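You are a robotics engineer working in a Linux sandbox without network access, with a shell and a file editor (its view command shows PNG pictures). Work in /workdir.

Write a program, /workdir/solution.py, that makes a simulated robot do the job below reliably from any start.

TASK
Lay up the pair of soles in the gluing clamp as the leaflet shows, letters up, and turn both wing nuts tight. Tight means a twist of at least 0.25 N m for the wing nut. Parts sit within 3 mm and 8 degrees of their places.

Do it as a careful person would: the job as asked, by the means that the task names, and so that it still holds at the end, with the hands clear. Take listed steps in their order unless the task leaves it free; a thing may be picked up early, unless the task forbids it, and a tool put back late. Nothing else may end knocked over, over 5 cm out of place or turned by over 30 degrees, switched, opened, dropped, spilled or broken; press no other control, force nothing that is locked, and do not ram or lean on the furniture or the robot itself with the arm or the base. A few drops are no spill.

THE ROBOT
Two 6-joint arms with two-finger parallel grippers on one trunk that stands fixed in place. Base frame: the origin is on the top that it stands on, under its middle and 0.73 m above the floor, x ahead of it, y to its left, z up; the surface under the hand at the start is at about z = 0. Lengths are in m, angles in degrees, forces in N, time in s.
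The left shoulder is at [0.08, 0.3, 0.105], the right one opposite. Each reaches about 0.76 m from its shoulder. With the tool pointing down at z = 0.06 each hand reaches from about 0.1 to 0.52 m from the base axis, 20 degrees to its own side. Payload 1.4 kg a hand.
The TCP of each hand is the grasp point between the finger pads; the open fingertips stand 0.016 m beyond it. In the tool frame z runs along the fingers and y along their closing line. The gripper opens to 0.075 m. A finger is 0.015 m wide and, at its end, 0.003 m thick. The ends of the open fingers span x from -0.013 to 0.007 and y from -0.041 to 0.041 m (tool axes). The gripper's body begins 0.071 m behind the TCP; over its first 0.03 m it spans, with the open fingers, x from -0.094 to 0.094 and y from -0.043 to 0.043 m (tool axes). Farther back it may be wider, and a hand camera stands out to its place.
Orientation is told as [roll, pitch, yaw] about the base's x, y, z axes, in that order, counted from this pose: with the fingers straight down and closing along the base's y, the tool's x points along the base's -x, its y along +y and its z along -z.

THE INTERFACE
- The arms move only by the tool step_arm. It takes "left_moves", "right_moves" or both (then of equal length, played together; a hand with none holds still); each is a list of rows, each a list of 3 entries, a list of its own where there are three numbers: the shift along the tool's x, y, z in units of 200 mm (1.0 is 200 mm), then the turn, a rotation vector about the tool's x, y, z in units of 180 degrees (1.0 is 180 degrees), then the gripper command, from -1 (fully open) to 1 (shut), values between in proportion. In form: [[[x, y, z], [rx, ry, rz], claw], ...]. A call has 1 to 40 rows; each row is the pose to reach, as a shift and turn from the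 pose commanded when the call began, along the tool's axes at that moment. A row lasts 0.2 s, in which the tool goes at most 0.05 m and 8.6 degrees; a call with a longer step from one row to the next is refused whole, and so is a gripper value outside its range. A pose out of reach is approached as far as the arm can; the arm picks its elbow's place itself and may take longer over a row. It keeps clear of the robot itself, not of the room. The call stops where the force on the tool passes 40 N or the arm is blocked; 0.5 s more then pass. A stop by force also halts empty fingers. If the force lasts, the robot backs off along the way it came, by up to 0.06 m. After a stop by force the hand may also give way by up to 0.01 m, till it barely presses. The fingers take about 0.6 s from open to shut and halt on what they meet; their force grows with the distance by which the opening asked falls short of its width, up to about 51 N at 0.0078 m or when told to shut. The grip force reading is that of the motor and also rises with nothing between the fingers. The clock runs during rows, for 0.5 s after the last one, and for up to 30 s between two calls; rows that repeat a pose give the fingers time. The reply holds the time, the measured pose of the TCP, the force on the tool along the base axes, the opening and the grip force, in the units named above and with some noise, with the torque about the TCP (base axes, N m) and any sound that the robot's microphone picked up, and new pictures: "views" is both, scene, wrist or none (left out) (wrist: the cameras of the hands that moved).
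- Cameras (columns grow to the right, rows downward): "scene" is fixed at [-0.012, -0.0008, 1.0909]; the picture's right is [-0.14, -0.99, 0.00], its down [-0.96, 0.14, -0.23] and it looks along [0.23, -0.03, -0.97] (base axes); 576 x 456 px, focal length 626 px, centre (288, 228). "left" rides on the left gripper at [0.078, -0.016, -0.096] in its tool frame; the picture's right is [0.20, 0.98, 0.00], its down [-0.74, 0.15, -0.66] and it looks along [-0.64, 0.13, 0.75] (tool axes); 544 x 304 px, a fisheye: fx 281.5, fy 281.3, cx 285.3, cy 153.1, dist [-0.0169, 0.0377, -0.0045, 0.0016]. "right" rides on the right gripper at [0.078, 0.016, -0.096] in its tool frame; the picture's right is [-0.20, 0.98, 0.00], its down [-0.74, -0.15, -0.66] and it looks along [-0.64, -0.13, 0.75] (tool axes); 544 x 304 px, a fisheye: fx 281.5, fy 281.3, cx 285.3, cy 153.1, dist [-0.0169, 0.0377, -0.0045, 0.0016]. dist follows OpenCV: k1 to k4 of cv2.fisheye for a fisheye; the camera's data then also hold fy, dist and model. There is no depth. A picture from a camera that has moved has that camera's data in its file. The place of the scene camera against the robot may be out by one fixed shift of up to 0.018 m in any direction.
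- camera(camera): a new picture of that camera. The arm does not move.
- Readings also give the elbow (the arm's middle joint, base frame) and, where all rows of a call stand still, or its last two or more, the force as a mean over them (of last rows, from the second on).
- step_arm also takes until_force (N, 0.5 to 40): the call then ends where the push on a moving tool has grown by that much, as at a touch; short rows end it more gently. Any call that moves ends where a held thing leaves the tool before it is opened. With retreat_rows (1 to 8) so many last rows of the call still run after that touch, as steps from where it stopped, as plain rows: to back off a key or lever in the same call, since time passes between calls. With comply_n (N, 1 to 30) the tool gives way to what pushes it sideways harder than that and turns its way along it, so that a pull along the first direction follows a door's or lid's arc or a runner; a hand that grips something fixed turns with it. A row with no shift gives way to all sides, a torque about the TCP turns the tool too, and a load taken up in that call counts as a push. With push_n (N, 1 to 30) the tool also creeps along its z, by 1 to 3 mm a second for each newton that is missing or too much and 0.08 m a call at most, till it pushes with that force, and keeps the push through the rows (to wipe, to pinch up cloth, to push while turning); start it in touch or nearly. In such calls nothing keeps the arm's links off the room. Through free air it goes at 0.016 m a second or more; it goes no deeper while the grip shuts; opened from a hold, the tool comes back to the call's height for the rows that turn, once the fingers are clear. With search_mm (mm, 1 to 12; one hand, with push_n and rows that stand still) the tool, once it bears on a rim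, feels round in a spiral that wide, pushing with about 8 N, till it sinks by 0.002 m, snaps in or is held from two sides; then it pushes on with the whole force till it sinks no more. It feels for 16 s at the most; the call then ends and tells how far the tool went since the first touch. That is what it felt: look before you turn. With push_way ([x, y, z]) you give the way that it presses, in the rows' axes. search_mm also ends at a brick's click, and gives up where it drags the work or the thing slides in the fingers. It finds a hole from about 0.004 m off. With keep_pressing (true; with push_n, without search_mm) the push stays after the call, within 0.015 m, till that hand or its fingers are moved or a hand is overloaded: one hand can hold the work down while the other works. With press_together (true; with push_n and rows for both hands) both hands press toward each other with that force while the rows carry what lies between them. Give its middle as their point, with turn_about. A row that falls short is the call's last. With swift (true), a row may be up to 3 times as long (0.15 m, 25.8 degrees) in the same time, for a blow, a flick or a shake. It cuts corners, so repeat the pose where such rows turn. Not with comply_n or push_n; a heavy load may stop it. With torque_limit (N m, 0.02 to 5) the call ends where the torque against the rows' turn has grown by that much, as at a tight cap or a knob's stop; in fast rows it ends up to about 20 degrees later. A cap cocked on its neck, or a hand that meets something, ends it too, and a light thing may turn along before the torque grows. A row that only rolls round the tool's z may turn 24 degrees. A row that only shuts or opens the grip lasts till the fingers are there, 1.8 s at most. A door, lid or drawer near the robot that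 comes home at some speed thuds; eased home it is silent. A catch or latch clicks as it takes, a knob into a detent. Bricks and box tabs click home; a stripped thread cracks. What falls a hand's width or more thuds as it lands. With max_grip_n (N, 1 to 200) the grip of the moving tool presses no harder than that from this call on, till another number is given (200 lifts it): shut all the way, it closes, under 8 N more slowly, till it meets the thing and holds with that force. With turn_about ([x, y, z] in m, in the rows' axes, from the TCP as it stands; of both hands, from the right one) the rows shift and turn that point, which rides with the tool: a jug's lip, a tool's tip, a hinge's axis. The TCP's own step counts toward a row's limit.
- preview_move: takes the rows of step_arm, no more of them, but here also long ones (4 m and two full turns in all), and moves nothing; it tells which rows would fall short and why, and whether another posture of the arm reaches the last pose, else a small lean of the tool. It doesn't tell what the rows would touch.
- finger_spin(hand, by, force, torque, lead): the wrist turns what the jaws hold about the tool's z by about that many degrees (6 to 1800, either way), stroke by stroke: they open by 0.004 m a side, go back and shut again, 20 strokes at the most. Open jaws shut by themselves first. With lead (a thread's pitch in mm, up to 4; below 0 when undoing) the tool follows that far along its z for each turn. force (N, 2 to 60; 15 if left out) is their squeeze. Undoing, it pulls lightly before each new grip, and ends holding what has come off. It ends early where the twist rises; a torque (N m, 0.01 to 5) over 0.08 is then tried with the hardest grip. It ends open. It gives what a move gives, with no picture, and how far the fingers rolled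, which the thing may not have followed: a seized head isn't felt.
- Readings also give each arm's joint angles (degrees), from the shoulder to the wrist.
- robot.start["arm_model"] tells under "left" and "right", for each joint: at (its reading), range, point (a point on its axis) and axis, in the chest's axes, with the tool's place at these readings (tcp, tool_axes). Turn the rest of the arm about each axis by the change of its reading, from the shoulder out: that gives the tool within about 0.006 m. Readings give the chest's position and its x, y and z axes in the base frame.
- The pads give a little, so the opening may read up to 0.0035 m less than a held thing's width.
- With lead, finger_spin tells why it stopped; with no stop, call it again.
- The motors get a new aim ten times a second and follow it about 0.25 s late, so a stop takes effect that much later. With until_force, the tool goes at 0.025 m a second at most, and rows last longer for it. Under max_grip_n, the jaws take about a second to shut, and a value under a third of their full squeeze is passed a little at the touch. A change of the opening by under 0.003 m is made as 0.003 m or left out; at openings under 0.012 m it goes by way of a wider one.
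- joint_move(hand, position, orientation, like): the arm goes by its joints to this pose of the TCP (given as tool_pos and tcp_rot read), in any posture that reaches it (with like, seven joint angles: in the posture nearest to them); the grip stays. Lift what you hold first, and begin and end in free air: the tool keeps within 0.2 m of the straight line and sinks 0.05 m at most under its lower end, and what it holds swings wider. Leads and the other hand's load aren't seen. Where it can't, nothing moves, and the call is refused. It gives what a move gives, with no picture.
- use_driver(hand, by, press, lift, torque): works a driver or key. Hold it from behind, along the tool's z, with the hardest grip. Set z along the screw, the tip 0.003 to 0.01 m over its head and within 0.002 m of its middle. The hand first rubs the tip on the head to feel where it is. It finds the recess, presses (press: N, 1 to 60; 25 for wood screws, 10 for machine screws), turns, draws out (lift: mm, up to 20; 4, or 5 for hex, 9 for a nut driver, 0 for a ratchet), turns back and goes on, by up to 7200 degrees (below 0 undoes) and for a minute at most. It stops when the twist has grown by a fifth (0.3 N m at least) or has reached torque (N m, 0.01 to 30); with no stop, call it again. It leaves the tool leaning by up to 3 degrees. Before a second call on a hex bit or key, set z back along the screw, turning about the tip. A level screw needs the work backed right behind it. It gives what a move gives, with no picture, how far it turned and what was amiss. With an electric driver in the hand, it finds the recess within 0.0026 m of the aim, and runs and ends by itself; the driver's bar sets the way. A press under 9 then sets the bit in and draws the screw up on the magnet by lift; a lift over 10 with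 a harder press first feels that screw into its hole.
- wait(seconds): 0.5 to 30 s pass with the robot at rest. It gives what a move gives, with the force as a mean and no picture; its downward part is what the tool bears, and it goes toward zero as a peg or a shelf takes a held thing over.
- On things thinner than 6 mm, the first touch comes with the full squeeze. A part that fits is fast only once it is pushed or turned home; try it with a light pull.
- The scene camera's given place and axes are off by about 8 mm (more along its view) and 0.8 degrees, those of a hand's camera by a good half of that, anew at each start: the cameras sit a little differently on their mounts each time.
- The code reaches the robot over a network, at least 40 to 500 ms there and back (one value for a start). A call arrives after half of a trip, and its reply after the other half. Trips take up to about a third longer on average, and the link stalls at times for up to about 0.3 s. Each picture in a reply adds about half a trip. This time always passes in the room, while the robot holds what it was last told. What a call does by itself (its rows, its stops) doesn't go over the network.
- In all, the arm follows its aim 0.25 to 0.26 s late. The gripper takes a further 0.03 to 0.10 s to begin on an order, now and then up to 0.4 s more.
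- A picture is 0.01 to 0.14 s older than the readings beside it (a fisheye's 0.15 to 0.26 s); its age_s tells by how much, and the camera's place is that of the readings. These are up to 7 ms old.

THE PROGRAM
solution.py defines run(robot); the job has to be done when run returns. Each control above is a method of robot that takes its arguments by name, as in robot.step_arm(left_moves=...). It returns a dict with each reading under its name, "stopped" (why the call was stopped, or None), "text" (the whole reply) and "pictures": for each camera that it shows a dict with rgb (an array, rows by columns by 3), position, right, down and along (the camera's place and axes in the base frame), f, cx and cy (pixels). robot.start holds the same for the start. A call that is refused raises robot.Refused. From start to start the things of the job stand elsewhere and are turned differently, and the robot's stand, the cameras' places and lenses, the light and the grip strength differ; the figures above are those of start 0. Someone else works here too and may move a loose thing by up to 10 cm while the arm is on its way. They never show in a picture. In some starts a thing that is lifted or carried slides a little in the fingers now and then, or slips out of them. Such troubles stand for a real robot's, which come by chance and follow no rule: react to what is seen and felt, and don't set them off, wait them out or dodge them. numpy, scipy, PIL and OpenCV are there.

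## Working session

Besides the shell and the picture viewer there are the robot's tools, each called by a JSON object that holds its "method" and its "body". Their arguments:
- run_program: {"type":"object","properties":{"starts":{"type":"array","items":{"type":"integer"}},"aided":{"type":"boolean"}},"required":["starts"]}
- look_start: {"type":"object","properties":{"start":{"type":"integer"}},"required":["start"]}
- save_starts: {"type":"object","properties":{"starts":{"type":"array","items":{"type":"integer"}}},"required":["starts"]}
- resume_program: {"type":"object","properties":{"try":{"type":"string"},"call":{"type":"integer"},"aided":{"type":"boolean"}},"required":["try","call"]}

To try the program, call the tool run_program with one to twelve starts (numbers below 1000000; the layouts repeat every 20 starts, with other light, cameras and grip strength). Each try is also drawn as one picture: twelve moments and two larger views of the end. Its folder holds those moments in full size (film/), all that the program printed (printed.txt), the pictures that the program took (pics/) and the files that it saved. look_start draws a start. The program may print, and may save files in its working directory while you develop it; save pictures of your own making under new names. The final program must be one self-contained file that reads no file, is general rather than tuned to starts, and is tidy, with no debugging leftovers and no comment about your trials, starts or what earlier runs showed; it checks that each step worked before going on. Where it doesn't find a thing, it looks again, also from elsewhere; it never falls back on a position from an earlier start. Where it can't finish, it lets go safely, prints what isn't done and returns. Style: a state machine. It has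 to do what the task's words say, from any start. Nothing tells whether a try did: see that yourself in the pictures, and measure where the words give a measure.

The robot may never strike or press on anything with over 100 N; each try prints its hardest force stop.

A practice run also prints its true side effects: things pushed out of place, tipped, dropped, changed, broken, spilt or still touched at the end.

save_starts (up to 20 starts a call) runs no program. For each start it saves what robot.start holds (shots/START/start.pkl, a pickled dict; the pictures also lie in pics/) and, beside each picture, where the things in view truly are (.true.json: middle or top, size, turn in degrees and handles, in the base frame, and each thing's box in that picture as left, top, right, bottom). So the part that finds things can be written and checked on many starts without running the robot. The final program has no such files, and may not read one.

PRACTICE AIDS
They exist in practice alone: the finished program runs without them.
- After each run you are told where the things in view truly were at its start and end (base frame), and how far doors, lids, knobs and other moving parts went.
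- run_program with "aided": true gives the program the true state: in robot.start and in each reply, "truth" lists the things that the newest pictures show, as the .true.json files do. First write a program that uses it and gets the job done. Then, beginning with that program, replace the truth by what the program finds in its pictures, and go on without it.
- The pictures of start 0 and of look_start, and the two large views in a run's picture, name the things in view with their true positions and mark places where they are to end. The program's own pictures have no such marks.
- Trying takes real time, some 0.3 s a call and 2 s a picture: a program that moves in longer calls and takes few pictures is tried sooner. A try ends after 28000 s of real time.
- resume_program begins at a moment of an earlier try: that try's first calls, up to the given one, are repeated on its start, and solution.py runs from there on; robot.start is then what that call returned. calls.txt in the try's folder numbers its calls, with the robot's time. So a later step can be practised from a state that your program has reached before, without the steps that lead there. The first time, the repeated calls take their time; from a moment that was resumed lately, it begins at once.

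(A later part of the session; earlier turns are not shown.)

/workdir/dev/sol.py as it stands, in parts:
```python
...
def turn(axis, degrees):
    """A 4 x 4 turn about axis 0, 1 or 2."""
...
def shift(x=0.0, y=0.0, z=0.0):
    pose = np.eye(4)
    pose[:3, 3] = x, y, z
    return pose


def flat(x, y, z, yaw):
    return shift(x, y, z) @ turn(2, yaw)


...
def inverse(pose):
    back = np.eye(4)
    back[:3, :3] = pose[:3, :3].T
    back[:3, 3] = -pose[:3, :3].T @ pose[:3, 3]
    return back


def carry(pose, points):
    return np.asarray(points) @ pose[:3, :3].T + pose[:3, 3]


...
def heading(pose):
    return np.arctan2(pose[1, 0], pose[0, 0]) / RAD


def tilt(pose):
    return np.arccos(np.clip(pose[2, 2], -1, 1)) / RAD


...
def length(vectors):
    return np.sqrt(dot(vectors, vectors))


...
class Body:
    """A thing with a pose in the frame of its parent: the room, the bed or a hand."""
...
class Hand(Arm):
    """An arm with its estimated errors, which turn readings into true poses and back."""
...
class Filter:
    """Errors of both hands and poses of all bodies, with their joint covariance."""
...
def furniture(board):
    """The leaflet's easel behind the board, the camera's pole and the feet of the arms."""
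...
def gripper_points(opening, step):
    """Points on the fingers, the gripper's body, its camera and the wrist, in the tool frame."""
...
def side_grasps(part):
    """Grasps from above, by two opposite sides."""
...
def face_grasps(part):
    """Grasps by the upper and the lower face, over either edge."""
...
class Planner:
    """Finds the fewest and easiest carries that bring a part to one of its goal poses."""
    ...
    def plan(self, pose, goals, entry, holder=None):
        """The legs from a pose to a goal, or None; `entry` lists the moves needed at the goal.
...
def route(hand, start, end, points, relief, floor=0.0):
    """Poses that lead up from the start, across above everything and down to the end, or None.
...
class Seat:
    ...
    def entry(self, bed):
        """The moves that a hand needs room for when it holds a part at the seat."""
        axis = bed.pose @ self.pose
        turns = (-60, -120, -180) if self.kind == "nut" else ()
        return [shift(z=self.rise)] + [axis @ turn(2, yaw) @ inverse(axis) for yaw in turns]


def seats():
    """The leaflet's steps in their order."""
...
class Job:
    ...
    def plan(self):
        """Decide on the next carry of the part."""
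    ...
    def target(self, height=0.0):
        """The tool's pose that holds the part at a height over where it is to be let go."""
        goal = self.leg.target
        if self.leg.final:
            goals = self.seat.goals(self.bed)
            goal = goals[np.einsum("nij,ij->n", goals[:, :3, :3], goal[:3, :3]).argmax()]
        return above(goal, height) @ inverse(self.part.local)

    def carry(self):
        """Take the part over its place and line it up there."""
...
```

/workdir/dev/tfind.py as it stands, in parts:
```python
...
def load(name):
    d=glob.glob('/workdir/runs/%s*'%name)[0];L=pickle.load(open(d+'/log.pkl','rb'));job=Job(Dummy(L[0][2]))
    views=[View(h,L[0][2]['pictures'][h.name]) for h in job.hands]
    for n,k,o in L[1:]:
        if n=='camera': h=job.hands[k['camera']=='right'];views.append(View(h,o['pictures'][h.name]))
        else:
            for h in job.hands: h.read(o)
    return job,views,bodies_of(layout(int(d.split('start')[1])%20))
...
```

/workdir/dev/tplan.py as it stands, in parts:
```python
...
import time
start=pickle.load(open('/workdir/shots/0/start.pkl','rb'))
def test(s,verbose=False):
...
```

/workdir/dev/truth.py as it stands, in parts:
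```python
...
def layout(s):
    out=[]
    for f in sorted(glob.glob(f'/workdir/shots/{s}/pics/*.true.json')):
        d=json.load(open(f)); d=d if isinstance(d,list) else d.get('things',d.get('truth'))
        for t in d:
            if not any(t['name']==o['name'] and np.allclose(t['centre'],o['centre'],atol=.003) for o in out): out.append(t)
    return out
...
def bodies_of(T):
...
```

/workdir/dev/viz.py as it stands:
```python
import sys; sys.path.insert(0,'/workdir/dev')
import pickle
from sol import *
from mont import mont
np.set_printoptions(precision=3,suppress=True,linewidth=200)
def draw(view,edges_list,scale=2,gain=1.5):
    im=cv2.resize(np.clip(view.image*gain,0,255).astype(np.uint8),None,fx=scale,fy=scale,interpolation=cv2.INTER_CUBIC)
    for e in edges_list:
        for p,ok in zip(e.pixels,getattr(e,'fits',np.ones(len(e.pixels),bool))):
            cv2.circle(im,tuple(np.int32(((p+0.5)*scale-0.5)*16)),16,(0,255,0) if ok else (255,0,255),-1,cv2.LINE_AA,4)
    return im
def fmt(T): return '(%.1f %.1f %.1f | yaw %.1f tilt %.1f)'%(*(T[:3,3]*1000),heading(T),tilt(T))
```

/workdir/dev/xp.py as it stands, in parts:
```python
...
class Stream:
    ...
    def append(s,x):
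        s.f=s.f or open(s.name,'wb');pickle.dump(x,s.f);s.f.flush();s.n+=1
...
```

```bash
cd /workdir; cat dev/tfall.py; for s in 202 203 205 206 207 208 209 210 212; do echo == $s; grep -n "DROP" runs/030_start$s/trace.txt | tail -1; awk '/DROP/{buf=""} {buf=buf"\n"$0} END{print buf}' runs/030_start$s/trace.txt | grep -v "^     " | cut -c1-150 | head -22; done
```

```text
from rp import *
import time,sys
from PIL import Image
def refind(name,cs,seeds=3,show=True,index=None):
    r=Run(name);j=r.job;views=[]
    for c in cs:
        v=r.view(c,k=0);v.fix(j.board);views.append(v)
    part=[p for p in j.parts if p.local is None][0] if index is None else j.parts[index]
    sup=Finder.support
    def support(s,b,par,pose,lean):
        q=sup(s,b,par,pose,lean);print('     cand',fmt(pose),'q%.2f'%q,fmt(b.pose));return q
    if show: Finder.support=support
    for seed in range(seeds):
        part.local=None;j.filter.random=np.random.default_rng(seed);t=time.time()
        ok=j.find(views,[part],8);print(part.name,ok and fmt(part.pose),'%.0fs'%(time.time()-t))
    Finder.support=sup
    if ok:
        ims=[]
        for v in views:
            e=body_edges(v,[part],j.filter.solids([part]))
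            if len(e.points): e.match(3);o,w=e.nearest(np.zeros(len(e.points)),1);e.fits=(w>0)&(abs(o)<1)
            ims.append(draw(v,[e] if len(e.points) else [],1.5))
        Image.fromarray(np.hstack([np.vstack(ims[0::2]),np.vstack(ims[1::2])])).save('/workdir/tmp/a.png')
    return r,views,part
if __name__=='__main__': refind(sys.argv[1],list(map(int,sys.argv[2].split(','))))
== 202
290:[388] DROP right pad at bed [  23. -106.   80.]

[388] DROP right pad at bed [  23. -106.   80.]
[388] carry -> dropped
[388] ## The right pad slipped out of the fingers
[390] dropped -> search
[393]  fit bed q0.74 n382 d3.8mm 0.5deg
[395]  fit bed q0.63 n503 d0.9mm 0.2deg
[397]  fit bed q0.70 n603 d2.1mm 0.5deg
[399]  fit bed q0.65 n338 d1.1mm 0.3deg
[399]    cand right pad q0.85 (334.1 -224.9 17.3 | yaw -0.3 tilt 14.1)
[399]    cand right pad q0.78 (334.2 -225.0 17.7 | yaw -0.3 tilt 11.8)
[399]    cand right pad q0.96 (334.3 -224.4 17.1 | yaw -0.5 tilt 10.7)
[399]    cand right pad q0.84 (334.1 -225.1 17.5 | yaw -0.3 tilt 13.9)
[399]    cand right pad q0.78 (334.2 -225.0 17.7 | yaw -0.3 tilt 11.8)
[399]    cand right pad q0.96 (334.3 -224.4 17.2 | yaw -0.5 tilt 10.7)
[399]    cand right pad q0.83 (334.1 -225.3 17.5 | yaw -0.3 tilt 12.8)
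[399]    cand right pad q0.77 (334.2 -225.1 17.6 | yaw -0.3 tilt 11.4)
[399]    cand right pad q0.96 (334.3 -224.5 17.1 | yaw -0.5 tilt 10.6)
[399]    cand right pad q0.87 (334.0 -224.6 17.0 | yaw -0.5 tilt 15.1)
[399]    cand right pad q0.78 (334.2 -224.9 17.7 | yaw -0.3 tilt 12.1)
[399]    cand right pad q0.96 (334.3 -224.4 17.2 | yaw -0.6 tilt 10.8)
[399]    cand right pad q0.85 (334.2 -226.3 18.4 | yaw 0.1 tilt 9.8)
== 203
600:[687] DROP nut at bed [122. -68.  25.]

[687] DROP nut at bed [122. -68.  25.]
[687] carry -> dropped
[687] ## The nut slipped out of the fingers
[689] dropped -> search
[692]  fit bed q0.77 n353 d2.2mm 0.4deg
[694]  fit bed q0.80 n504 d1.3mm 0.4deg
[694]    cand nut q0.71 (341.3 -115.5 21.5 | yaw -103.3 tilt 94.5)
[694]    cand nut q0.93 (335.5 -58.4 24.4 | yaw -131.0 tilt 88.8)
[694]    cand nut q0.75 (340.0 -48.9 24.8 | yaw -107.8 tilt 91.0)
[694]    cand nut q0.56 (370.7 -123.4 15.2 | yaw 112.7 tilt 98.1)
[694]    cand nut q0.61 (371.9 -130.4 20.5 | yaw 129.4 tilt 104.8)
[694]    cand nut q0.64 (335.8 -59.7 23.1 | yaw -134.1 tilt 88.2)
[694]    cand nut q0.70 (340.8 -117.5 21.5 | yaw -105.5 tilt 94.6)
[696]  fit bed q0.81 n599 d0.8mm 0.3deg
[698]  fit bed q0.76 n313 d1.1mm 0.3deg
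[698]    cand nut q0.62 (371.7 -130.5 20.5 | yaw 129.3 tilt 104.0)
[698]    cand nut q0.57 (370.9 -123.4 15.9 | yaw 113.2 tilt 99.9)
[698]    cand nut q0.71 (341.0 -116.0 22.1 | yaw -103.6 tilt 94.9)
[698]    cand nut q0.77 (340.3 -117.6 21.6 | yaw -116.3 tilt 95.3)
[698]    cand nut q0.64 (340.1 -114.4 23.8 | yaw -108.6 tilt 93.3)
[698]    cand nut q0.82 (342.6 -122.0 18.9 | yaw -109.6 tilt 89.2)
== 205
106:[172] DROP left footbed at bed [  1. 113.  90.]

[172] DROP left footbed at bed [  1. 113.  90.]
[172] carry -> dropped
[172] ## The left footbed slipped out of the fingers
[174] dropped -> search
[177]  fit bed q0.77 n430 d3.8mm 0.5deg
[179]  fit bed q0.78 n399 d1.5mm 0.3deg
[179]    cand left footbed q0.61 (295.3 -16.0 18.5 | yaw 4.4 tilt 0.1)
[179]    cand left footbed q0.67 (290.7 -12.2 27.6 | yaw 4.2 tilt 0.0)
[179]    cand left footbed q0.59 (283.0 -12.6 36.2 | yaw 6.4 tilt 0.0)
[179]    cand left footbed q0.58 (297.5 -13.9 18.5 | yaw 5.4 tilt 0.0)
[179]    cand left footbed q0.61 (297.1 -13.0 18.6 | yaw 4.3 tilt 0.0)
[179]    cand left footbed q0.62 (295.3 -15.9 18.4 | yaw 4.6 tilt 0.1)
[179]    cand left footbed q0.56 (295.5 -15.8 18.4 | yaw 5.0 tilt 0.0)
[179]    cand left footbed q0.68 (294.8 -13.7 18.7 | yaw 6.1 tilt 0.0)
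[179]    cand left footbed q0.59 (297.8 -14.1 18.5 | yaw 5.2 tilt 0.0)
[181]  fit bed q0.61 n430 d1.6mm 0.2deg
[183]  fit bed q0.60 n442 d0.7mm 0.1deg
[183]    cand left footbed q0.68 (295.4 -13.7 19.0 | yaw 5.6 tilt 0.1)
[183]    cand left footbed q0.60 (294.4 -16.0 18.9 | yaw 5.2 tilt 0.1)
[183]    cand left footbed q0.57 (291.0 -12.0 27.4 | yaw 4.5 tilt 0.1)
[183]    cand left footbed q0.66 (295.4 -13.7 19.0 | yaw 5.6 tilt 0.1)
== 206
445:[545] DROP nut at bed [75. 30. 91.]

[545] DROP nut at bed [75. 30. 91.]
[545] carry -> dropped
[545] ## The nut slipped out of the fingers
[547] dropped -> search
[550]  fit bed q0.86 n461 d0.9mm 0.1deg
[552]  fit bed q0.80 n471 d0.1mm 0.3deg
[552]    cand nut q0.68 (335.5 25.0 15.6 | yaw 94.5 tilt 91.7)
[552]    cand nut q0.83 (329.5 -130.9 26.4 | yaw -124.2 tilt 89.1)
[552] search -> plan
[552] ## No way found to carry the nut
[552] plan -> survey
[586] survey: bed (232.9 -62.5 10.4 | yaw 0.9 tilt 0.3) board (282.1 -61.5 -0.1 | yaw 0.9 tilt 0.2) 
[586] survey -> plan
[586] ## The nut was not found; looking again
[586] plan -> survey
[620] survey: bed (233.0 -62.1 10.5 | yaw 1.0 tilt 0.3) board (282.1 -61.6 -0.1 | yaw 0.9 tilt 0.3) 
[620] survey -> plan
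[620] ## The nut was not found; looking again
[620] plan -> survey
[654] survey: bed (232.9 -62.2 10.5 | yaw 0.9 tilt 0.3) board (282.1 -61.6 -0.1 | yaw 0.9 tilt 0.3) 
[654] survey -> plan
== 207
124:[183] DROP right midsole at bed [-5. 61. 93.]

[183] DROP right midsole at bed [-5. 61. 93.]
[183] carry -> dropped
[183] ## The right midsole slipped out of the fingers
[185] dropped -> search
[188]  fit bed q0.61 n340 d1.2mm 0.2deg
[190]  fit bed q0.66 n275 d1.0mm 0.1deg
[192]  fit bed q0.76 n398 d1.4mm 0.4deg
[194]  fit bed q0.72 n338 d1.6mm 0.5deg
[194]    cand right midsole q0.78 (327.2 -26.4 49.7 | yaw -159.2 tilt 102.4)
[194]    cand right midsole q0.63 (329.0 -27.0 62.6 | yaw -156.2 tilt 100.1)
[194]    cand right midsole q0.79 (327.8 -23.3 53.3 | yaw -163.3 tilt 111.2)
[194]    cand right midsole q0.65 (340.8 -26.6 53.0 | yaw -163.8 tilt 85.9)
[194]    cand right midsole q0.58 (323.5 -28.9 73.3 | yaw 5.2 tilt 52.6)
[194] search -> survey
[228] survey: bed (284.0 -115.1 10.6 | yaw -0.0 tilt 0.2) board (333.8 -114.8 -0.6 | yaw 0.0 tilt 0.1) 
[228] survey -> plan
[228] leg right relay grasp (-3.2 -37.5 5.0 | yaw 165.0 tilt 90.0) to (285.4 75.7 45.3 | yaw 0.0 tilt 45.0)
[230]  fit bed q0.66 n71 d3.4mm 0.8deg
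[230]  fit right midsole q0.71 n17 d1.8mm 1.3deg (460.8 -50.2 52.1 | yaw -98.2 tilt 47.0)
[230]  fit right midsole q0.81 n16 d2.6mm 0.5deg (461.6 -50.6 52.1 | yaw -98.1 tilt 45.9)
[232]  fit bed q0.60 n70 d1.2mm 0.1deg
== 208
93:[137] DROP left midsole at bed [-3. 16. 90.]

[137] DROP left midsole at bed [-3. 16. 90.]
[137] carry -> dropped
[137] ## The left midsole slipped out of the fingers
[139] dropped -> search
[142]  fit bed q0.69 n289 d0.8mm 0.4deg
[144]  fit bed q0.56 n273 d1.2mm 0.2deg
[146]  fit bed q0.66 n355 d0.6mm 0.4deg
[148]  fit bed q0.66 n343 d0.5mm 0.1deg
[148]    cand left midsole q0.97 (277.5 -88.2 62.7 | yaw 21.2 tilt 125.8)
[148]    cand left midsole q1.00 (281.8 -85.4 57.2 | yaw 20.4 tilt 126.9)
[148]    cand left midsole q0.97 (281.3 -85.8 56.7 | yaw 20.4 tilt 126.9)
[148] search -> plan
[148] leg right relay grasp (-5.1 -25.7 5.0 | yaw -15.0 tilt 90.0) to (287.6 66.0 45.1 | yaw 0.0 tilt 45.0)
[150]  fit bed q0.86 n211 d2.5mm 0.5deg
[150]  fit left midsole q1.00 n11 d0.4mm 1.8deg seat(-9.0 -17.5 30.1 | yaw 20.8 tilt 125.4)
[152]  fit bed q0.83 n195 d0.6mm 0.0deg
[152]  fit left midsole q0.00 n0 d0.0mm 0.0deg seat(-9.0 -17.5 30.1 | yaw 20.9 tilt 125.3)
[152]  fit left midsole q0.00 n0 d0.0mm 0.0deg seat(-9.0 -17.5 30.1 | yaw 20.9 tilt 125.3)
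[152] grip width 20.8 inhand False
[155]  fit bed q0.68 n334 d0.5mm 0.5deg
[157]  fit bed q0.63 n259 d0.7mm 0.1deg
== 209
439:[527] DROP washer at bed [ 46. -25.  99.]

[527] DROP washer at bed [ 46. -25.  99.]
[527] carry -> dropped
[527] ## The washer slipped out of the fingers
[529] dropped -> search
[532]  fit bed q0.84 n535 d0.3mm 0.1deg
[534]  fit bed q0.80 n398 d0.5mm 0.1deg
[536]  fit bed q0.89 n480 d0.6mm 0.2deg
[538]  fit bed q0.86 n571 d0.4mm 0.2deg
[538]    cand washer q0.94 (326.7 66.0 9.0 | yaw 94.0 tilt 51.9)
[538]    cand washer q0.58 (164.9 96.7 20.4 | yaw 89.5 tilt 89.5)
[538] search -> plan
[538] ## No way found to carry the washer
[538] plan -> survey
[572] survey: bed (240.6 -83.4 10.5 | yaw 91.4 tilt 0.3) board (327.7 -118.1 -0.1 | yaw -0.8 tilt 0.1) 
[572] survey -> plan
[572] ## The washer was not found; looking again
[572] plan -> survey
[606] survey: bed (239.9 -83.4 10.6 | yaw 91.4 tilt 0.3) board (327.7 -118.1 -0.1 | yaw -0.7 tilt 0.1) 
[606] survey -> plan
[606] leg right relay grasp (-1.0 16.0 4.0 | yaw 0.0 tilt 90.0) to (202.0 -351.6 23.2 | yaw -30.7 tilt 44.9)
[608]  fit bed q0.82 n94 d2.9mm 0.4deg
== 210
188:[250] DROP right pad at bed [  37. -116.   87.]

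[250] DROP right pad at bed [  37. -116.   87.]
[250] carry -> dropped
[250] ## The right pad slipped out of the fingers
[252] dropped -> search
[255]  fit bed q0.75 n412 d2.1mm 0.2deg
[257]  fit bed q0.63 n467 d0.7mm 0.2deg
[257]    cand right pad q0.75 (317.7 -228.5 18.6 | yaw -7.9 tilt 0.0)
[257] search -> plan
[257] ## No way found to carry the right pad
[257] plan -> survey
[291] survey: bed (295.5 -116.1 10.7 | yaw -0.0 tilt 0.1) board (344.9 -115.3 -0.5 | yaw -0.0 tilt 0.1) 
[291] survey -> plan
[291] ## No way found to carry the right pad
[291] plan -> survey
[325] survey: bed (295.1 -115.2 10.7 | yaw -0.0 tilt 0.1) board (345.1 -115.3 -0.5 | yaw -0.0 tilt 0.1) 
[325] survey -> plan
[325] ## No way found to carry the right pad
[325] plan -> survey
[359] survey: bed (295.2 -115.5 10.7 | yaw -0.0 tilt 0.1) board (345.2 -115.1 -0.5 | yaw 0.0 tilt 0.1) 
[359] survey -> plan
[359] ## No way found to carry the right pad
== 212
590:[708] DROP nut at bed [ 37. -30.  93.]

[708] DROP nut at bed [ 37. -30.  93.]
[708] carry -> dropped
[708] ## The nut slipped out of the fingers
[710] dropped -> search
[713]  fit bed q0.83 n532 d0.7mm 0.3deg
[715]  fit bed q0.82 n416 d0.6mm 0.3deg
[717]  fit bed q0.81 n690 d1.4mm 0.2deg
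[719]  fit bed q0.77 n502 d0.6mm 0.2deg
[719]    cand nut q0.67 (168.8 -208.2 17.8 | yaw -62.0 tilt 88.7)
[719] search -> survey
[753] survey: bed (281.3 -163.6 10.8 | yaw 0.5 tilt 0.5) board (331.1 -162.3 -0.9 | yaw 0.4 tilt 0.1) 
[753] survey -> plan
[753] ## No way found to carry the nut
[753] plan -> survey
[787] survey: bed (281.3 -163.8 10.8 | yaw 0.4 tilt 0.5) board (331.2 -162.6 -0.9 | yaw 0.4 tilt 0.2) 
[787] survey -> plan
[787] ## No way found to carry the nut
[787] plan -> survey
[821] survey: bed (281.3 -163.8 10.8 | yaw 0.4 tilt 0.5) board (331.2 -162.6 -0.9 | yaw 0.4 tilt 0.3) 
[821] survey -> plan
[821] ## No way found to carry the nut
```

```bash
cd /workdir; for d in runs/0{1,2,3}*; do [ -f $d/trace.txt ] || continue; awk -v d=$d '/DROP/{drop=NR} /^\[[0-9]+\] leg /{leg=$0} /grip width/{g=$1} /slipped out/{ if (NR-drop>4) {print d, $1, $4,$5, "grip@"g, substr(leg,index(leg,"leg"),16), substr(leg,index(leg," to "),24); want=1} } want&&/(search|survey) -> /{print "      ->",last,$0; want=0} /cand/{last=$0}' $d/trace.txt; done | cut -c1-170; ls runs | wc -l
```

```text
runs/022_start4 [451] washer slipped grip@[415] leg right final   to (335.0 -122.4 68.2 |
      -> [458]    cand washer q0.87 (406.6 -297.6 17.9 | yaw -150.7 tilt 0.1) [458] search -> plan
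runs/022_start4 [730] washer slipped grip@[477] leg right final   to (334.1 -123.2 68.2 |
      -> [468]    cand washer q0.97 (394.6 -476.7 9.9 | yaw 64.1 tilt 0.0) [732] search -> survey
runs/023_start45 [72] right outsole grip@[71] leg right final   to (286.1 -173.1 18.1 |
      -> [83]    cand right outsole q0.61 (266.3 -485.0 21.4 | yaw 3.2 tilt 1.9) [83] search -> survey
runs/028_start104 [45] left outsole grip@[43] leg right final   to (291.3 -72.7 18.1 | 
      -> [56]    cand left outsole q0.55 (344.3 -49.0 8.0 | yaw -5.2 tilt 14.1) [56] search -> survey
runs/028_start112 [70] right outsole grip@[70] leg right final   to (282.4 -216.3 18.2 |
      -> [77]    cand right outsole q1.00 (279.6 -534.1 17.1 | yaw 3.4 tilt 0.1) [77] search -> plan
runs/028_start114 [45] left outsole grip@[44] leg left final g  to (293.1 33.4 18.2 | y
      -> [52]    cand left outsole q0.90 (259.1 86.6 17.9 | yaw 3.6 tilt 0.1) [52] search -> plan
runs/028_start117 [74] right outsole grip@[72] leg right final   to (228.4 -117.0 18.1 |
      -> [85]    cand right outsole q0.60 (221.8 -438.4 13.1 | yaw 8.0 tilt 2.6) [85] search -> plan
runs/028_start117 [247] right footbed grip@[245] leg right final   to (229.3 -117.2 36.6 |
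      -> [254]    cand right footbed q0.85 (231.3 -331.2 17.0 | yaw -1.6 tilt 0.1) [254] search -> plan
runs/028_start117 [291] left pad grip@[289] leg left final g  to (229.2 -13.1 44.5 | 
      -> [302]    cand left pad q0.58 (343.8 239.3 56.8 | yaw 173.0 tilt 36.7) [302] search -> survey
runs/030_start200 [91] right outsole grip@[90] leg right final   to (194.0 -117.2 18.2 |
      -> [98]    cand right outsole q1.00 (229.4 -435.0 16.8 | yaw 1.7 tilt 0.2) [98] search -> plan
runs/030_start202 [352] right pad grip@[351] leg right relay   to (443.8 -423.6 9.2 | 
      -> [359]    cand right pad q1.00 (466.7 -463.3 9.3 | yaw 131.5 tilt 0.1) [359] search -> plan
runs/030_start203 [401] right pad grip@[400] leg right final   to (244.7 -117.2 44.4 |
      -> [412]    cand right pad q0.82 (333.6 -283.1 9.0 | yaw 88.1 tilt 0.5) [412] search -> plan
runs/030_start212 [336] right footbed grip@[336] leg right final   to (283.8 -216.3 36.9 |
      -> [347]    cand right footbed q0.97 (286.2 -309.9 17.5 | yaw -5.5 tilt 11.1) [347] search -> plan
50
```

```bash
cd /workdir; awk '/DROP/{buf=""} {buf=buf"\n"$0} END{print buf}' runs/030_start203/trace.txt | grep -v " fit bed" | cut -c1-150 | sed -n 18,80p
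```

```text
[698]    cand nut q0.82 (342.6 -122.0 18.9 | yaw -109.6 tilt 89.2)
[698]    cand nut q0.86 (335.2 -58.2 23.8 | yaw -131.4 tilt 88.3)
[698]    cand nut q0.85 (344.5 -40.4 27.5 | yaw -102.4 tilt 87.4)
[698]    cand nut q0.70 (340.9 -130.4 17.1 | yaw -115.9 tilt 88.7)
[698] search -> plan
[698] ## No way found to carry the nut
[698] plan -> survey
[732] survey: bed (242.4 -65.2 10.2 | yaw -0.4 tilt 0.3) board (291.1 -66.1 -0.2 | yaw -0.5 tilt 0.1) 
     nut (371.5 -125.9 19.6 | yaw 122.7 tilt 108.9) 
     nut (342.8 146.2 17.4 | yaw 68.4 tilt 88.8)
[732] survey -> plan
[732] leg left relay grasp (-1.0 16.0 5.5 | yaw 0.0 tilt 90.0) to (316.4 61.6 19.2 | yaw -0.5 tilt 30.0)
[735]  fit nut q0.91 n56 d1.1mm 2.0deg (342.9 145.4 16.7 | yaw 69.5 tilt 89.2)
[737]  fit nut q0.81 n43 d1.2mm 1.3deg (344.2 145.7 16.0 | yaw 69.3 tilt 88.5)
[741] grip width 10.6 inhand (-1.3 16.3 5.5 | yaw 0.3 tilt 90.0)
[743] carry -> set_right
[752] set_right -> plan
[752] leg right final grasp (-0.0 0.0 18.5 | yaw 0.0 tilt 0.0) to (285.9 -65.7 82.8 | yaw 109.4 tilt 0.3)
[755]  fit nut q0.78 n72 d2.4mm 1.5deg (315.1 64.6 9.9 | yaw -2.1 tilt 0.0)
[757]  fit nut q0.89 n54 d0.1mm 0.8deg (315.1 64.5 9.9 | yaw -2.8 tilt 0.2)
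[762]  fit nut q0.78 n58 d0.4mm 1.0deg (315.3 66.6 29.9 | yaw -2.2 tilt 0.9)
[762] grip width 16.0 inhand (-0.4 -0.0 18.0 | yaw -0.6 tilt 0.8)
[764]  fit nut q0.22 n69 d0.0mm 0.0deg seat(0.6 1.1 14.9 | yaw 19.6 tilt 0.3)
[764]  fit nut q0.33 n67 d0.0mm 0.0deg seat(0.6 1.1 14.9 | yaw 19.6 tilt 0.3)
[766]  fit nut q0.21 n71 d0.0mm 0.0deg seat(0.9 0.6 12.9 | yaw 19.9 tilt 0.1)
[766]  fit nut q0.26 n58 d0.0mm 0.0deg seat(0.9 0.6 12.9 | yaw 19.9 tilt 0.1)
[774]  fit nut q0.21 n66 d0.0mm 0.0deg seat(0.1 0.3 0.7 | yaw 20.2 tilt 0.3)
[774]  fit nut q0.20 n61 d0.0mm 0.0deg seat(0.1 0.3 0.7 | yaw 20.2 tilt 0.3)
[774] insert -> start_thread
[774] start_thread -> run_down
[775] run_down -> regrip
[775] ## stroke 0 179.46 z -0.71 [-0.11 -0.03  0.04] [1.5 1.4 7.7]
[780] regrip -> run_down
[781] run_down -> regrip
[781] ## stroke 1 179.88 z -3.08 [-0.21  0.34  0.06] [4.2 1.2 6.8]
[785] regrip -> run_down
[786] run_down -> regrip
[786] ## stroke 2 179.89 z -2.95 [-0.09  0.05  0.05] [2.5 3.5 0.1]
[791] regrip -> run_down
[792] run_down -> regrip
[792] ## stroke 3 179.88 z -1.78 [-0.47  0.34  0.06] [6.6 5.4 0.2]
[796] regrip -> run_down
[797] run_down -> regrip
[797] ## stroke 4 179.53 z -2.68 [-0.46  0.2   0.1 ] [2.9 3.9 0.9]
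[801] regrip -> run_down
[802] run_down -> regrip
[802] ## stroke 5 179.93 z -3.59 [-0.45  0.31  0.04] [ 2.6  4.5 -1. ]
[807] regrip -> run_down
[808] run_down -> regrip
[808] ## stroke 6 180.15 z -3.88 [-0.45  0.23  0.02] [4.2 3.8 2.7]
[812] regrip -> run_down
[813] run_down -> regrip
[813] ## stroke 7 179.70 z -3.85 [-0.54  0.39  0.03] [5.  5.8 0. ]
[817] regrip -> run_down
[818] run_down -> regrip
[818] ## stroke 8 179.88 z -6.21 [-0.38  0.18  0.05] [-0.7  0.3 -0.1]
[823] regrip -> run_down
[824] run_down -> regrip
[824] ## stroke 9 179.90 z -5.42 [-0.3   0.26 -0.02] [-0.9 -0.1 -2.4]
[828] regrip -> run_down
[829] run_down -> regrip
[829] ## stroke 10 179.67 z -7.07 [-0.49  0.24  0.07] [ 3.3  5.1 -0.6]
[833] regrip -> run_down
```

```bash
cd /workdir/dev; cat truth.py; cat ed.py; cat > lay.py <<'E'
from truth import *
for s in range(20):
    B=bodies_of(layout(s));bd=[p for b,p in B if b.kind=='board'][0]
    print(s,'board',np.round(bd[:2,3]*1e3),round(heading(bd),1),' '.join('%s%s(%d,%d,%d%s)'%(b.kind[:3],{1:'L',-1:'R',0:''}[b.side],*((inverse(bd)@p)[:2,3]*1e3),heading(inverse(bd)@p),'*' if tilt(p)>30 else '') for b,p in B if b.kind!='board'))
E
python3 lay.py
```

```text
from viz import *
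import json,glob
def layout(s):
    out=[]
    for f in sorted(glob.glob(f'/workdir/shots/{s}/pics/*.true.json')):
        d=json.load(open(f)); d=d if isinstance(d,list) else d.get('things',d.get('truth'))
        for t in d:
            if not any(t['name']==o['name'] and np.allclose(t['centre'],o['centre'],atol=.003) for o in out): out.append(t)
    return out
KIND={'outsole':'outsole','midsole':'midsole','footbed':'footbed','pad':'pad','bar':'bar','washer':'washer','nut':'nut','clamp bed':'bed','board':'board'}
def kind_of(t):
    k=[v for n,v in KIND.items() if t['name'].endswith(n)]
    if not k: return None,0
    return k[0],(1 if 'left' in t['name'] else -1 if 'right' in t['name'] else 0)
def pose_of(t):
    k,side=kind_of(t);c=t['centre'];z=t['foot_top_z'][0]
    if k=='bed': return flat(c[0],c[1],.01,t['yaw']+90)
    if k=='board': return flat(c[0],c[1],0,t['yaw']+90)
    if k=='nut' and t['tilt']>45: return flat(*c[:2],.0185,t['yaw'])@turn(0,90)@shift(z=-.0115)@turn(2,14)
    return flat(c[0],c[1],z,t['yaw'])
def bodies_of(T):
    out=[]
    for t in T:
        k,side=kind_of(t)
        if k: out.append((Body(k,k,side),pose_of(t)))
    if not any(b.kind=='board' for b,_ in out):
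        c=[t for t in T if t['name']=='black left outsole'][0]['centre'];out.append((Body('board','board'),flat(c[0]+.052,c[1]-.174,0,0)))
    return out
def sub(f,a,b,n=1):
    f='/workdir/src/'+f if '/' not in f else f
    s=open(f).read();assert a in s,(f,a);assert n!=1 or s.count(a)==1,('many',f,a);open(f,'w').write(s.replace(a,b))
def cut(f,a,b,new):
    """replace from the start of a up to (not including) b"""
    f='/workdir/src/'+f if '/' not in f else f
    s=open(f).read();i=s.index(a);j=s.index(b,i+1) if b else len(s);open(f,'w').write(s[:i]+new+s[j:])
0 board [293. -66.] 0.0 bed(-104,1,6) outL(-51,174,-3) midL(-51,-176,2) fooL(-51,271,-2) padL(128,314,-84) outR(-51,-369,3) midR(-51,373,-2) fooR(-51,-271,2) padR(137,-307,-25) bar(137,104,-90) was(88,65,-99) bar(137,-105,-90) was(85,10,-81) nut(64,163,-176*) nut(66,-164,96*)
1 board [ 343. -116.] 0.0 bed(-50,0,0) outL(-52,174,-3) midL(-52,-176,2) fooL(-52,272,-2) padL(110,390,-63) outR(-52,-369,3) midR(-52,373,-2) fooR(-52,-271,2) padR(131,-320,7) bar(136,105,-90) was(87,35,-90) bar(136,-105,-90) was(48,198,155) nut(87,120,-90) nut(60,-15,179*)
2 board [ 343. -116.] 0.0 bed(-50,0,0) outL(-52,174,-3) midL(-52,-176,2) fooL(-52,272,-2) padL(108,328,90) outR(-52,-369,3) midR(-52,373,-2) fooR(-52,-271,2) padR(135,-391,161) bar(136,105,-90) was(87,35,-90) bar(136,-105,-90) was(87,-34,-90) nut(55,187,78*) nut(87,-119,-90)
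3 board [293. -66.] 0.0 bed(-49,0,0) outL(-51,174,-3) midL(-51,-176,2) fooL(-51,271,-2) padL(123,353,143) outR(-51,-369,3) midR(-51,373,-2) fooR(-51,-271,2) padR(121,-327,-45) bar(137,104,-90) was(88,34,-90) bar(137,-105,-90) was(88,-35,-90) nut(48,214,70*) nut(61,-94,113*)
4 board [ 343. -116.] 0.0 bed(-50,0,0) outL(-52,174,-3) midL(-52,-176,2) fooL(-52,272,-2) padL(108,328,90) outR(-52,-369,3) midR(-52,373,-2) fooR(-52,-271,2) padR(136,-331,136) bar(136,105,-90) was(72,-178,-126) bar(136,-105,-90) was(75,16,25) nut(87,120,-90) nut(87,-119,-90)
5 board [ 343. -116.] 0.0 bed(-50,0,0) outL(-52,174,-3) midL(-52,-176,2) fooL(-52,272,-2) padL(131,349,26) outR(-52,-369,3) midR(-52,373,-2) fooR(-52,-271,2) padR(143,-337,-167) bar(136,105,-90) was(71,-211,-47) bar(136,-105,-90) was(75,215,-97) nut(87,120,-90) nut(62,-169,147*)
6 board [293. -66.] 0.0 bed(-49,0,0) outL(-51,174,-3) midL(-51,-176,2) fooL(-51,271,-2) padL(122,357,-110) outR(-51,-369,3) midR(-51,373,-2) fooR(-51,-271,2) padR(96,-360,-90) bar(137,104,-90) was(81,190,-145) bar(137,-105,-90) was(73,-215,88) nut(88,120,-90) nut(69,-164,88*)
7 board [ 343. -116.] 0.0 bed(-50,0,0) outL(-52,174,-3) midL(-52,-176,2) fooL(-52,272,-2) padL(125,369,112) outR(-52,-369,3) midR(-52,373,-2) fooR(-52,-271,2) padR(126,-371,105) bar(136,105,-90) was(78,78,-74) bar(136,-105,-90) was(87,-34,-90) nut(86,172,-74*) nut(87,-119,-90)
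8 board [ 343. -116.] 0.0 bed(-50,0,0) outL(-52,174,-3) midL(-52,-176,2) fooL(-52,272,-2) padL(108,328,90) outR(-52,-369,3) midR(-52,373,-2) fooR(-52,-271,2) padR(111,-350,-101) bar(136,105,-90) was(73,67,40) bar(136,-105,-90) was(65,1,83) nut(87,120,-90) nut(86,-157,-50*)
9 board [ 343. -116.] 0.0 bed(-89,34,92) outL(-52,174,-3) midL(-52,-176,2) fooL(-52,272,-2) padL(132,349,164) outR(-52,-369,3) midR(-52,373,-2) fooR(-52,-271,2) padR(148,-363,179) bar(136,105,-90) was(87,35,-90) bar(136,-105,-90) was(87,-34,-90) nut(87,120,-90) nut(87,-119,-90)
10 board [ 343. -116.] 0.0 bed(-50,0,0) outL(-52,174,-3) midL(-52,-176,2) fooL(-52,272,-2) padL(131,362,33) outR(-52,-369,3) midR(-52,373,-2) fooR(-52,-271,2) padR(108,-328,-90) bar(136,105,-90) was(87,35,-90) bar(136,-105,-90) was(87,-34,-90) nut(66,179,-107*) nut(72,-156,-166*)
11 board [ 343. -116.] 0.0 bed(-50,0,0) outL(-52,174,-3) midL(-52,-176,2) fooL(-52,272,-2) padL(141,365,-49) outR(-52,-369,3) midR(-52,373,-2) fooR(-52,-271,2) padR(121,-308,-35) bar(136,105,-90) was(51,193,74) bar(136,-105,-90) was(52,-179,-10) nut(87,120,-90) nut(63,-75,47*)
12 board [ 343. -166.] 0.0 bed(-50,0,0) outL(-52,174,-3) midL(-52,-176,2) fooL(-52,272,-2) padL(129,327,-152) outR(-52,-369,3) midR(-52,373,-2) fooR(-52,-271,2) padR(114,-314,44) bar(136,105,-90) was(50,-195,139) bar(136,-105,-90) was(87,-35,-90) nut(68,203,70*) nut(87,-119,-90)
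13 board [343. -66.] 0.0 bed(-50,0,0) outL(-52,174,-3) midL(-52,-176,2) fooL(-52,272,-2) padL(122,367,52) outR(-52,-369,3) midR(-52,373,-2) fooR(-52,-271,2) padR(133,-277,177) bar(136,105,-90) was(63,-15,-162) bar(136,-105,-90) was(75,-169,16) nut(87,120,-90) nut(87,-120,-90)
14 board [343. -16.] 0.0 bed(-50,0,0) outL(-52,174,-3) midL(-52,-176,2) fooL(-52,272,-2) padL(108,328,90) outR(-52,-369,3) midR(-52,373,-2) fooR(-52,-270,2) padR(94,-302,-86) bar(136,105,-90) was(87,35,-90) bar(136,-105,-90) was(70,105,-111) nut(59,206,95*) nut(87,-120,-90)
15 board [ 343. -116.] 0.0 bed(-129,8,-91) outL(-52,174,-3) midL(-52,-176,2) fooL(-52,272,-2) padL(133,327,140) outR(-52,-369,3) midR(-52,373,-2) fooR(-52,-271,2) padR(145,-349,157) bar(136,105,-90) was(87,35,-90) bar(136,-105,-90) was(87,-34,-90) nut(68,148,-173*) nut(71,-180,-45*)
16 board [ 343. -116.] 0.0 bed(-50,0,0) outL(-52,174,-3) midL(-52,-176,2) fooL(-52,272,-2) padL(108,328,90) outR(-52,-369,3) midR(-52,373,-2) fooR(-52,-271,2) padR(108,-328,-90) bar(136,105,-90) was(62,-57,-90) bar(136,-105,-90) was(59,208,-40) nut(62,70,47*) nut(73,-116,89*)
17 board [293. -66.] 0.0 bed(-49,0,0) outL(-51,174,-3) midL(-51,-176,2) fooL(-51,271,-2) padL(127,364,88) outR(-51,-369,3) midR(-51,373,-2) fooR(-51,-271,2) padR(109,-328,-90) bar(137,104,-90) was(81,21,11) bar(137,-105,-90) was(82,-37,51) nut(88,120,-90) nut(88,-120,-90)
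18 board [ 343. -116.] 0.0 bed(-50,0,0) outL(-52,174,-3) midL(-52,-176,2) fooL(-52,272,-2) padL(108,328,90) outR(-52,-369,3) midR(-52,373,-2) fooR(-52,-271,2) padR(108,-374,-69) bar(136,105,-90) was(63,-189,-43) bar(136,-105,-90) was(87,-34,-90) nut(59,48,161*) nut(92,-127,-104*)
19 board [ 343. -116.] 0.0 bed(-134,14,-6) outL(-52,174,-3) midL(-52,-176,2) fooL(-52,272,-2) padL(125,375,153) outR(-52,-369,3) midR(-52,373,-2) fooR(-52,-271,2) padR(108,-328,-90) bar(136,105,-90) was(60,19,31) bar(136,-105,-90) was(87,-34,-90) nut(89,187,-50*) nut(62,-83,76*)
```

```bash
cd /workdir/dev; cat > tplan2.py <<'E'
from truth import *
import time,sys
start=pickle.load(open('/workdir/shots/0/start.pkl','rb'))
LAY=[bodies_of(layout(s)) for s in range(20)]
def rel(s):
    bd=[p for b,p in LAY[s] if b.kind=='board'][0];return [(b.kind,b.side,inverse(bd)@p) for b,p in LAY[s] if b.kind!='board']
def synth(seed):
    g=np.random.default_rng(seed);src=g.integers(20)
    bd=[p for b,p in LAY[g.integers(20)] if b.kind=='board'][0]
    bd=flat(*g.normal(0,.007,2),0,0)@bd@turn(2,g.normal(0,.5))
    out=[(Body('board','board'),bd)]
    for k,side,p in rel(src):
        if k=='bed' and g.random()<.3: p=flat(g.uniform(-.135,-.05),g.uniform(-.03,.03),.01,g.choice([0,90,180,-90])+g.uniform(-7,7))
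        if k=='pad' and g.random()<.7: p=[q for kk,ss,q in rel(g.integers(20)) if (kk,ss)==(k,side)][0]@turn(2,180*g.integers(2))
        out.append((Body(k,k,side),bd@p))
    return out,g
def test(s,verbose=False):
    H=[Hand(1,start),Hand(-1,start)];B,g=synth(s);F=Filter(H,[b for b,_ in B])
    for h in H: h.errors[:6]=g.normal(0,1.5,6)
    for b,p in B:F.put(b,None,p,[1e-3]*6)
    get=lambda k:[b for b,_ in B if b.kind==k]
    bed,board=get('bed')[0],get('board')[0];F.furniture=furniture(board);used=[];out=[];t0=time.time()
    for seat in seats():
        goals=seat.goals(bed)
        part=min([b for b in get(seat.kind) if b.side==seat.side and b not in used],key=lambda b:length((b.pose-goals[0])[:3,3]));used.append(part)
        P=Planner(itertools.product(H,side_grasps(part)+face_grasps(part)),F,board,part);legs=P.plan(part.pose,goals,seat.entry(bed))
        if legs is None: out.append(seat.kind[:3]+':NONE');part.local=goals[0];continue
        txt='';pose=part.pose
        for l in legs:
            pts=np.vstack([gripper_points(l.grasp.width,.008),carry(inverse(l.grasp.pose),part.points)])
            r=route(l.hand,shift(z=.02)@pose@l.grasp.pose,shift(z=seat.rise if l.final else .02)@l.target@l.grasp.pose,pts,P.relief)
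            t=round(tilt(l.target@l.grasp.pose@DOWN))
            txt+=l.hand.name[0].upper()+('t' if l.grasp.tipping else '%d'%t if t else '')+('!' if r is None else '')
            if l.final:
                room=min(l.hand.room(m@l.target@l.grasp.pose) for m in seat.entry(bed)+[np.eye(4)])
                if room<5: txt+='~%.0f'%room
            if verbose: print(seat.name,l.hand.name,fmt(pose@l.grasp.pose@DOWN),'->',fmt(l.target@l.grasp.pose@DOWN),'grasp',fmt(l.grasp.pose@DOWN))
            pose=l.rest
        out.append(seat.kind[:3]+':'+txt);part.local=pose
    print(s,'bed',np.round(bed.pose[:2,3]*1e3),round(heading(bed.pose)),' '.join(out),'%.0fs'%(time.time()-t0),flush=True)
if __name__=='__main__':
    if len(sys.argv)==2: test(int(sys.argv[1]),True)
    else:
        for s in range(int(sys.argv[1]),int(sys.argv[2])): test(s)
E
export OMP_NUM_THREADS=1 OPENBLAS_NUM_THREADS=1; (python3 tplan2.py 0 30 > ../tmp/p0.txt 2>&1 &  python3 tplan2.py 30 60 > ../tmp/p1.txt 2>&1; wait); cat ../tmp/p0.txt ../tmp/p1.txt
```

```text
0 bed [ 292. -162.] 0 out:R out:R mid:R mid:LR foo:R10 foo:R pad:L pad:R bar:R10 bar:R was:R was:R nut:R nut:R 4s
1 bed [260. -79.] 91 out:R out:R mid:R mid:LL10 foo:R20 foo:R pad:L10 pad:R10 bar:L30 bar:R was:R was:R nut:L10R nut:R 5s
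2 bed [ 289. -118.] -1 out:L out:R mid:R mid:LR foo:L foo:R pad:L pad:R bar:R bar:R20 was:R was:L10 nut:RtR nut:RtR 6s
3 bed [ 227. -114.] 93 out:R out:R mid:R mid:LR foo:R10~3 foo:R pad:L10 pad:RR bar:L20 bar:R was:R was:R10 nut:LtR nut:RtR 7s
4 bed [ 292. -105.] 0 out:L out:R mid:R mid:LR foo:L foo:R pad:L pad:R bar:R bar:L20 was:R was:R nut:R nut:LtR 4s
5 bed [ 231. -124.] -6 out:L out:R mid:R mid:LR foo:L foo:R pad:L pad:R10R bar:R bar:R20 was:R was:R nut:R nut:L10R 5s
6 bed [ 305. -134.] 0 out:R out:R mid:R mid:LR foo:L~4 foo:R pad:L pad:R bar:R20 bar:R was:R was:R nut:R10R nut:RtR 5s
7 bed [ 295. -168.] 0 out:R out:R mid:R mid:LR foo:R foo:R pad:L pad:R10 bar:R bar:R10 was:R was:R nut:RtR nut:RtR 5s
8 bed [234. -75.] 0 out:L out:R mid:R10 mid:LR foo:L foo:R10 pad:L pad:R bar:R bar:L10 was:R was:L nut:R nut:LtR 5s
9 bed [245. -78.] 0 out:L out:R mid:R mid:LR foo:L foo:R pad:L pad:R bar:L10 bar:R was:R was:R nut:LR nut:RtR 6s
10 bed [ 209. -114.] -92 out:L10 out:RL mid:RR mid:L foo:L10 foo:RL pad:L10 pad:R10 bar:R bar:R20 was:R was:R nut:RtR nut:LtR 7s
11 bed [ 296. -133.] -174 out:R10 out:RR mid:RR10 mid:L10~3 foo:R10 foo:RR10 pad:LR pad:R10 bar:R bar:L30 was:R was:R nut:R nut:LtR 7s
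12 bed [ 300. -111.] 0 out:R out:R mid:R mid:LR foo:L foo:R pad:L pad:R10R bar:L30 bar:R was:R was:R nut:R nut:LtR 5s
13 bed [217. -52.] -84 out:L out:R10! mid:R10R10 mid:L10L foo:L foo:R10L pad:L pad:RR bar:R bar:L was:R was:L nut:R nut:L 7s
14 bed [ 286. -126.] -1 out:R out:R mid:R mid:LR foo:L foo:R pad:L pad:R bar:R20 bar:R was:R was:R nut:RtR nut:LtR 6s
15 bed [298. -76.] 0 out:L out:R mid:R mid:L20 foo:L foo:R pad:L pad:R10R bar:L20 bar:R was:R was:R nut:RtR nut:RtR 6s
16 bed [ 297. -109.] 1 out:L out:R mid:R mid:L30 foo:L foo:R pad:L~4 pad:R bar:L30 bar:R was:R was:R nut:RtR nut:LtR 5s
17 bed [ 243. -123.] -177 out:R10 out:RR mid:RR10 mid:L~4 foo:R10 foo:RR10 pad:LR pad:R10 bar:R bar:R20 was:R was:R nut:R nut:LtR 6s
18 bed [ 285. -111.] -1 out:L out:R mid:R mid:LR foo:L foo:R pad:L~4 pad:R10R bar:R20 bar:R was:R was:R nut:R10R nut:R 5s
19 bed [ 300. -113.] 0 out:R out:R mid:R mid:LL10 foo:L foo:R pad:L pad:R bar:R bar:L30 was:R was:R10 nut:RtR nut:L10R 5s
20 bed [ 301. -106.] 0 out:L out:R mid:R mid:LR foo:L foo:R pad:L pad:R bar:R bar:L30 was:R was:R nut:L10R nut:R 5s
21 bed [ 304. -129.] 1 out:R out:R mid:R mid:LR foo:L foo:R pad:L pad:R bar:R10 bar:R was:R20 was:R nut:R10R nut:RtR 6s
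22 bed [ 206. -116.] -92 out:R10 out:RL mid:RR mid:L foo:L10 foo:RL pad:LL10 pad:R10 bar:R bar:R20 was:R was:R nut:RtR nut:LtR 7s
23 bed [240. -62.] 5 out:L out:R mid:R mid:L~3 foo:L foo:R pad:L pad:RR bar:L20 bar:R was:R was:R nut:LtR nut:RtR 6s
24 bed [245. -74.] 0 out:L out:R mid:R mid:LR foo:L foo:R pad:L pad:R bar:L10 bar:R was:R was:L nut:R nut:LtR 5s
25 bed [175. -38.] 174 out:L out:R mid:R mid:LL foo:L foo:R10 pad:L pad:R bar:L bar:R was:L was:R nut:LtL nut:RtR 8s
26 bed [ 272. -109.] 1 out:L out:R mid:R mid:LR foo:L foo:R pad:L pad:RR bar:L20 bar:R was:R was:R nut:LR nut:R 5s
27 bed [243. -56.] 5 out:L out:R mid:R mid:L10 foo:L foo:R pad:L pad:R bar:L20 bar:R was:R was:R nut:LtR nut:RtR 5s
28 bed [187. -45.] 90 out:R out:R mid:R mid:LR foo:LR foo:R pad:LR pad:R bar:L10 bar:R was:R was:R nut:L nut:R 7s
29 bed [ 210. -123.] -7 out:L out:R mid:R mid:L20 foo:L foo:R pad:L pad:R bar:R bar:R20 was:R was:R nut:RtR nut:RtR 7s
30 bed [ 298. -123.] 0 out:R out:R mid:R mid:LR foo:L foo:R pad:L pad:R10R bar:R20 bar:R was:R was:R nut:R nut:LtR 5s
31 bed [ 295. -111.] 0 out:L out:R mid:R mid:L30 foo:L foo:R pad:L~4 pad:R bar:R20 bar:R was:R was:R nut:RtR nut:LtR 6s
32 bed [248. -66.] 0 out:L out:R mid:R mid:LR foo:L foo:R pad:L pad:R bar:L10 bar:R was:R was:R nut:LR nut:R 5s
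33 bed [ 289. -112.] 0 out:L out:R mid:R mid:LR foo:L foo:R pad:L pad:RR bar:R20 bar:R was:R was:R nut:R10R nut:R 6s
34 bed [234. -48.] 0 out:L out:R mid:R mid:L10L foo:L10 foo:R10 pad:L pad:R bar:R bar:L was:R was:L nut:RtR nut:L 5s
35 bed [163. -62.] 95 out:R out:R mid:R mid:LR foo:LR foo:R pad:L pad:RR bar:L bar:R was:L was:R nut:LtL nut:R 7s
36 bed [241. -68.] 0 out:L out:R mid:R mid:LR foo:L foo:R pad:L pad:R10 bar:L10 bar:R was:R was:L nut:R nut:LtR 4s
37 bed [290. -25.] 0 out:L out:R mid:R mid:L foo:L foo:R pad:L pad:R bar:R bar:L10 was:R was:R nut:RtR nut:LtL 5s
38 bed [ 294. -114.] 0 out:L out:R mid:R mid:LR foo:L foo:R pad:L pad:R10R bar:R bar:R20 was:R was:R nut:R10R nut:R 5s
39 bed [ 211. -100.] -6 out:L out:R mid:R mid:L10~5 foo:L foo:R pad:L pad:R bar:R20 bar:R was:R was:R nut:RtR nut:LtR 6s
40 bed [286. -22.] 0 out:L out:R mid:R mid:L foo:L foo:R pad:L pad:R bar:R10 bar:L10 was:R was:L nut:RtR nut:L 4s
41 bed [ 295. -116.] 0 out:L out:R mid:R mid:LR foo:L foo:R pad:L pad:R bar:R20 bar:R was:R was:R nut:R nut:R10R 4s
42 bed [284. -96.] 175 out:R out:RR mid:RR mid:NONE foo:L10~4 foo:R10~4 pad:LR pad:RR bar:R20 bar:R was:R was:R10 nut:RtR nut:R10R 7s
43 bed [298. -70.] 0 out:L out:R mid:R mid:L20 foo:L foo:R pad:L pad:R10R bar:L20 bar:R was:R was:R nut:RtR nut:LtR 6s
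44 bed [ 282. -135.] 3 out:R out:R mid:R mid:LR foo:L foo:R pad:L pad:R bar:R bar:R20 was:R was:R nut:R nut:R10R 4s
45 bed [ 289. -115.] 0 out:L out:R mid:R mid:LR foo:L foo:R pad:L pad:R bar:R20 bar:R was:R was:R nut:RtR nut:RtR 6s
46 bed [ 302. -118.] 0 out:R out:R mid:R mid:L30~4 foo:L foo:R pad:L pad:R bar:R bar:L30 was:R was:R nut:RtR nut:LtR 5s
47 bed [294. -28.] -1 out:L out:R mid:R mid:L foo:L foo:R pad:L pad:R bar:L10 bar:R was:L was:L nut:RtR~5 nut:L 4s
48 bed [ 302. -115.] 1 out:L out:R mid:R mid:LR foo:L foo:R pad:L pad:R10 bar:R bar:L30 was:R was:R nut:R nut:LtR 4s
49 bed [ 248. -111.] 5 out:L out:R mid:R mid:L30 foo:L foo:R pad:L pad:R bar:L30 bar:R was:R was:R nut:LtR nut:RtR 6s
50 bed [ 259. -136.] -92 out:R10 out:RR mid:R10~5 mid:L10 foo:R10 foo:RR10 pad:LR10~3 pad:R bar:R bar:R20 was:R was:R nut:RtR nut:LtR 8s
51 bed [ 289. -116.] 1 out:L out:R mid:R mid:LR foo:L foo:R pad:L pad:R10R bar:R bar:R20 was:R was:R nut:R nut:LtR 6s
52 bed [ 211. -152.] -6 out:L out:R mid:R mid:LR foo:L foo:R pad:L pad:R20R bar:R10 bar:R was:R was:R nut:RtR nut:LtR 7s
53 bed [209. -40.] 7 out:L out:R mid:R mid:L foo:L foo:R10 pad:L pad:R bar:L10 bar:R was:L was:R nut:LtL nut:RtR 6s
54 bed [245. -99.] 97 out:R out:R mid:R mid:LR foo:R10 foo:R pad:L10 pad:R10R bar:L20 bar:R was:L was:R nut:L10R nut:RtR 7s
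55 bed [ 188. -106.] -5 out:L out:R mid:R mid:L10~5 foo:L foo:R pad:L pad:R bar:L20 bar:R was:R was:R nut:RtR nut:LtR 7s
56 bed [295.  -4.] 0 out:L out:R mid:R mid:L foo:L foo:R pad:L pad:R bar:L10 bar:R was:R was:L nut:NONE nut:LtL 5s
57 bed [296. -56.] 1 out:L out:R mid:R mid:L10 foo:L foo:R pad:LL pad:R bar:L20 bar:R was:R was:L nut:RtR nut:LR 5s
58 bed [244. -80.] -1 out:L out:R mid:R mid:L10 foo:L foo:R pad:L pad:R bar:L10 bar:R was:R was:R nut:RtR nut:LtR 6s
59 bed [ 233. -132.] -96 out:R10 out:RL mid:RR mid:L foo:L10 foo:RL pad:L10R pad:R bar:R bar:L30 was:R was:R nut:RtR nut:LtR 7s
```

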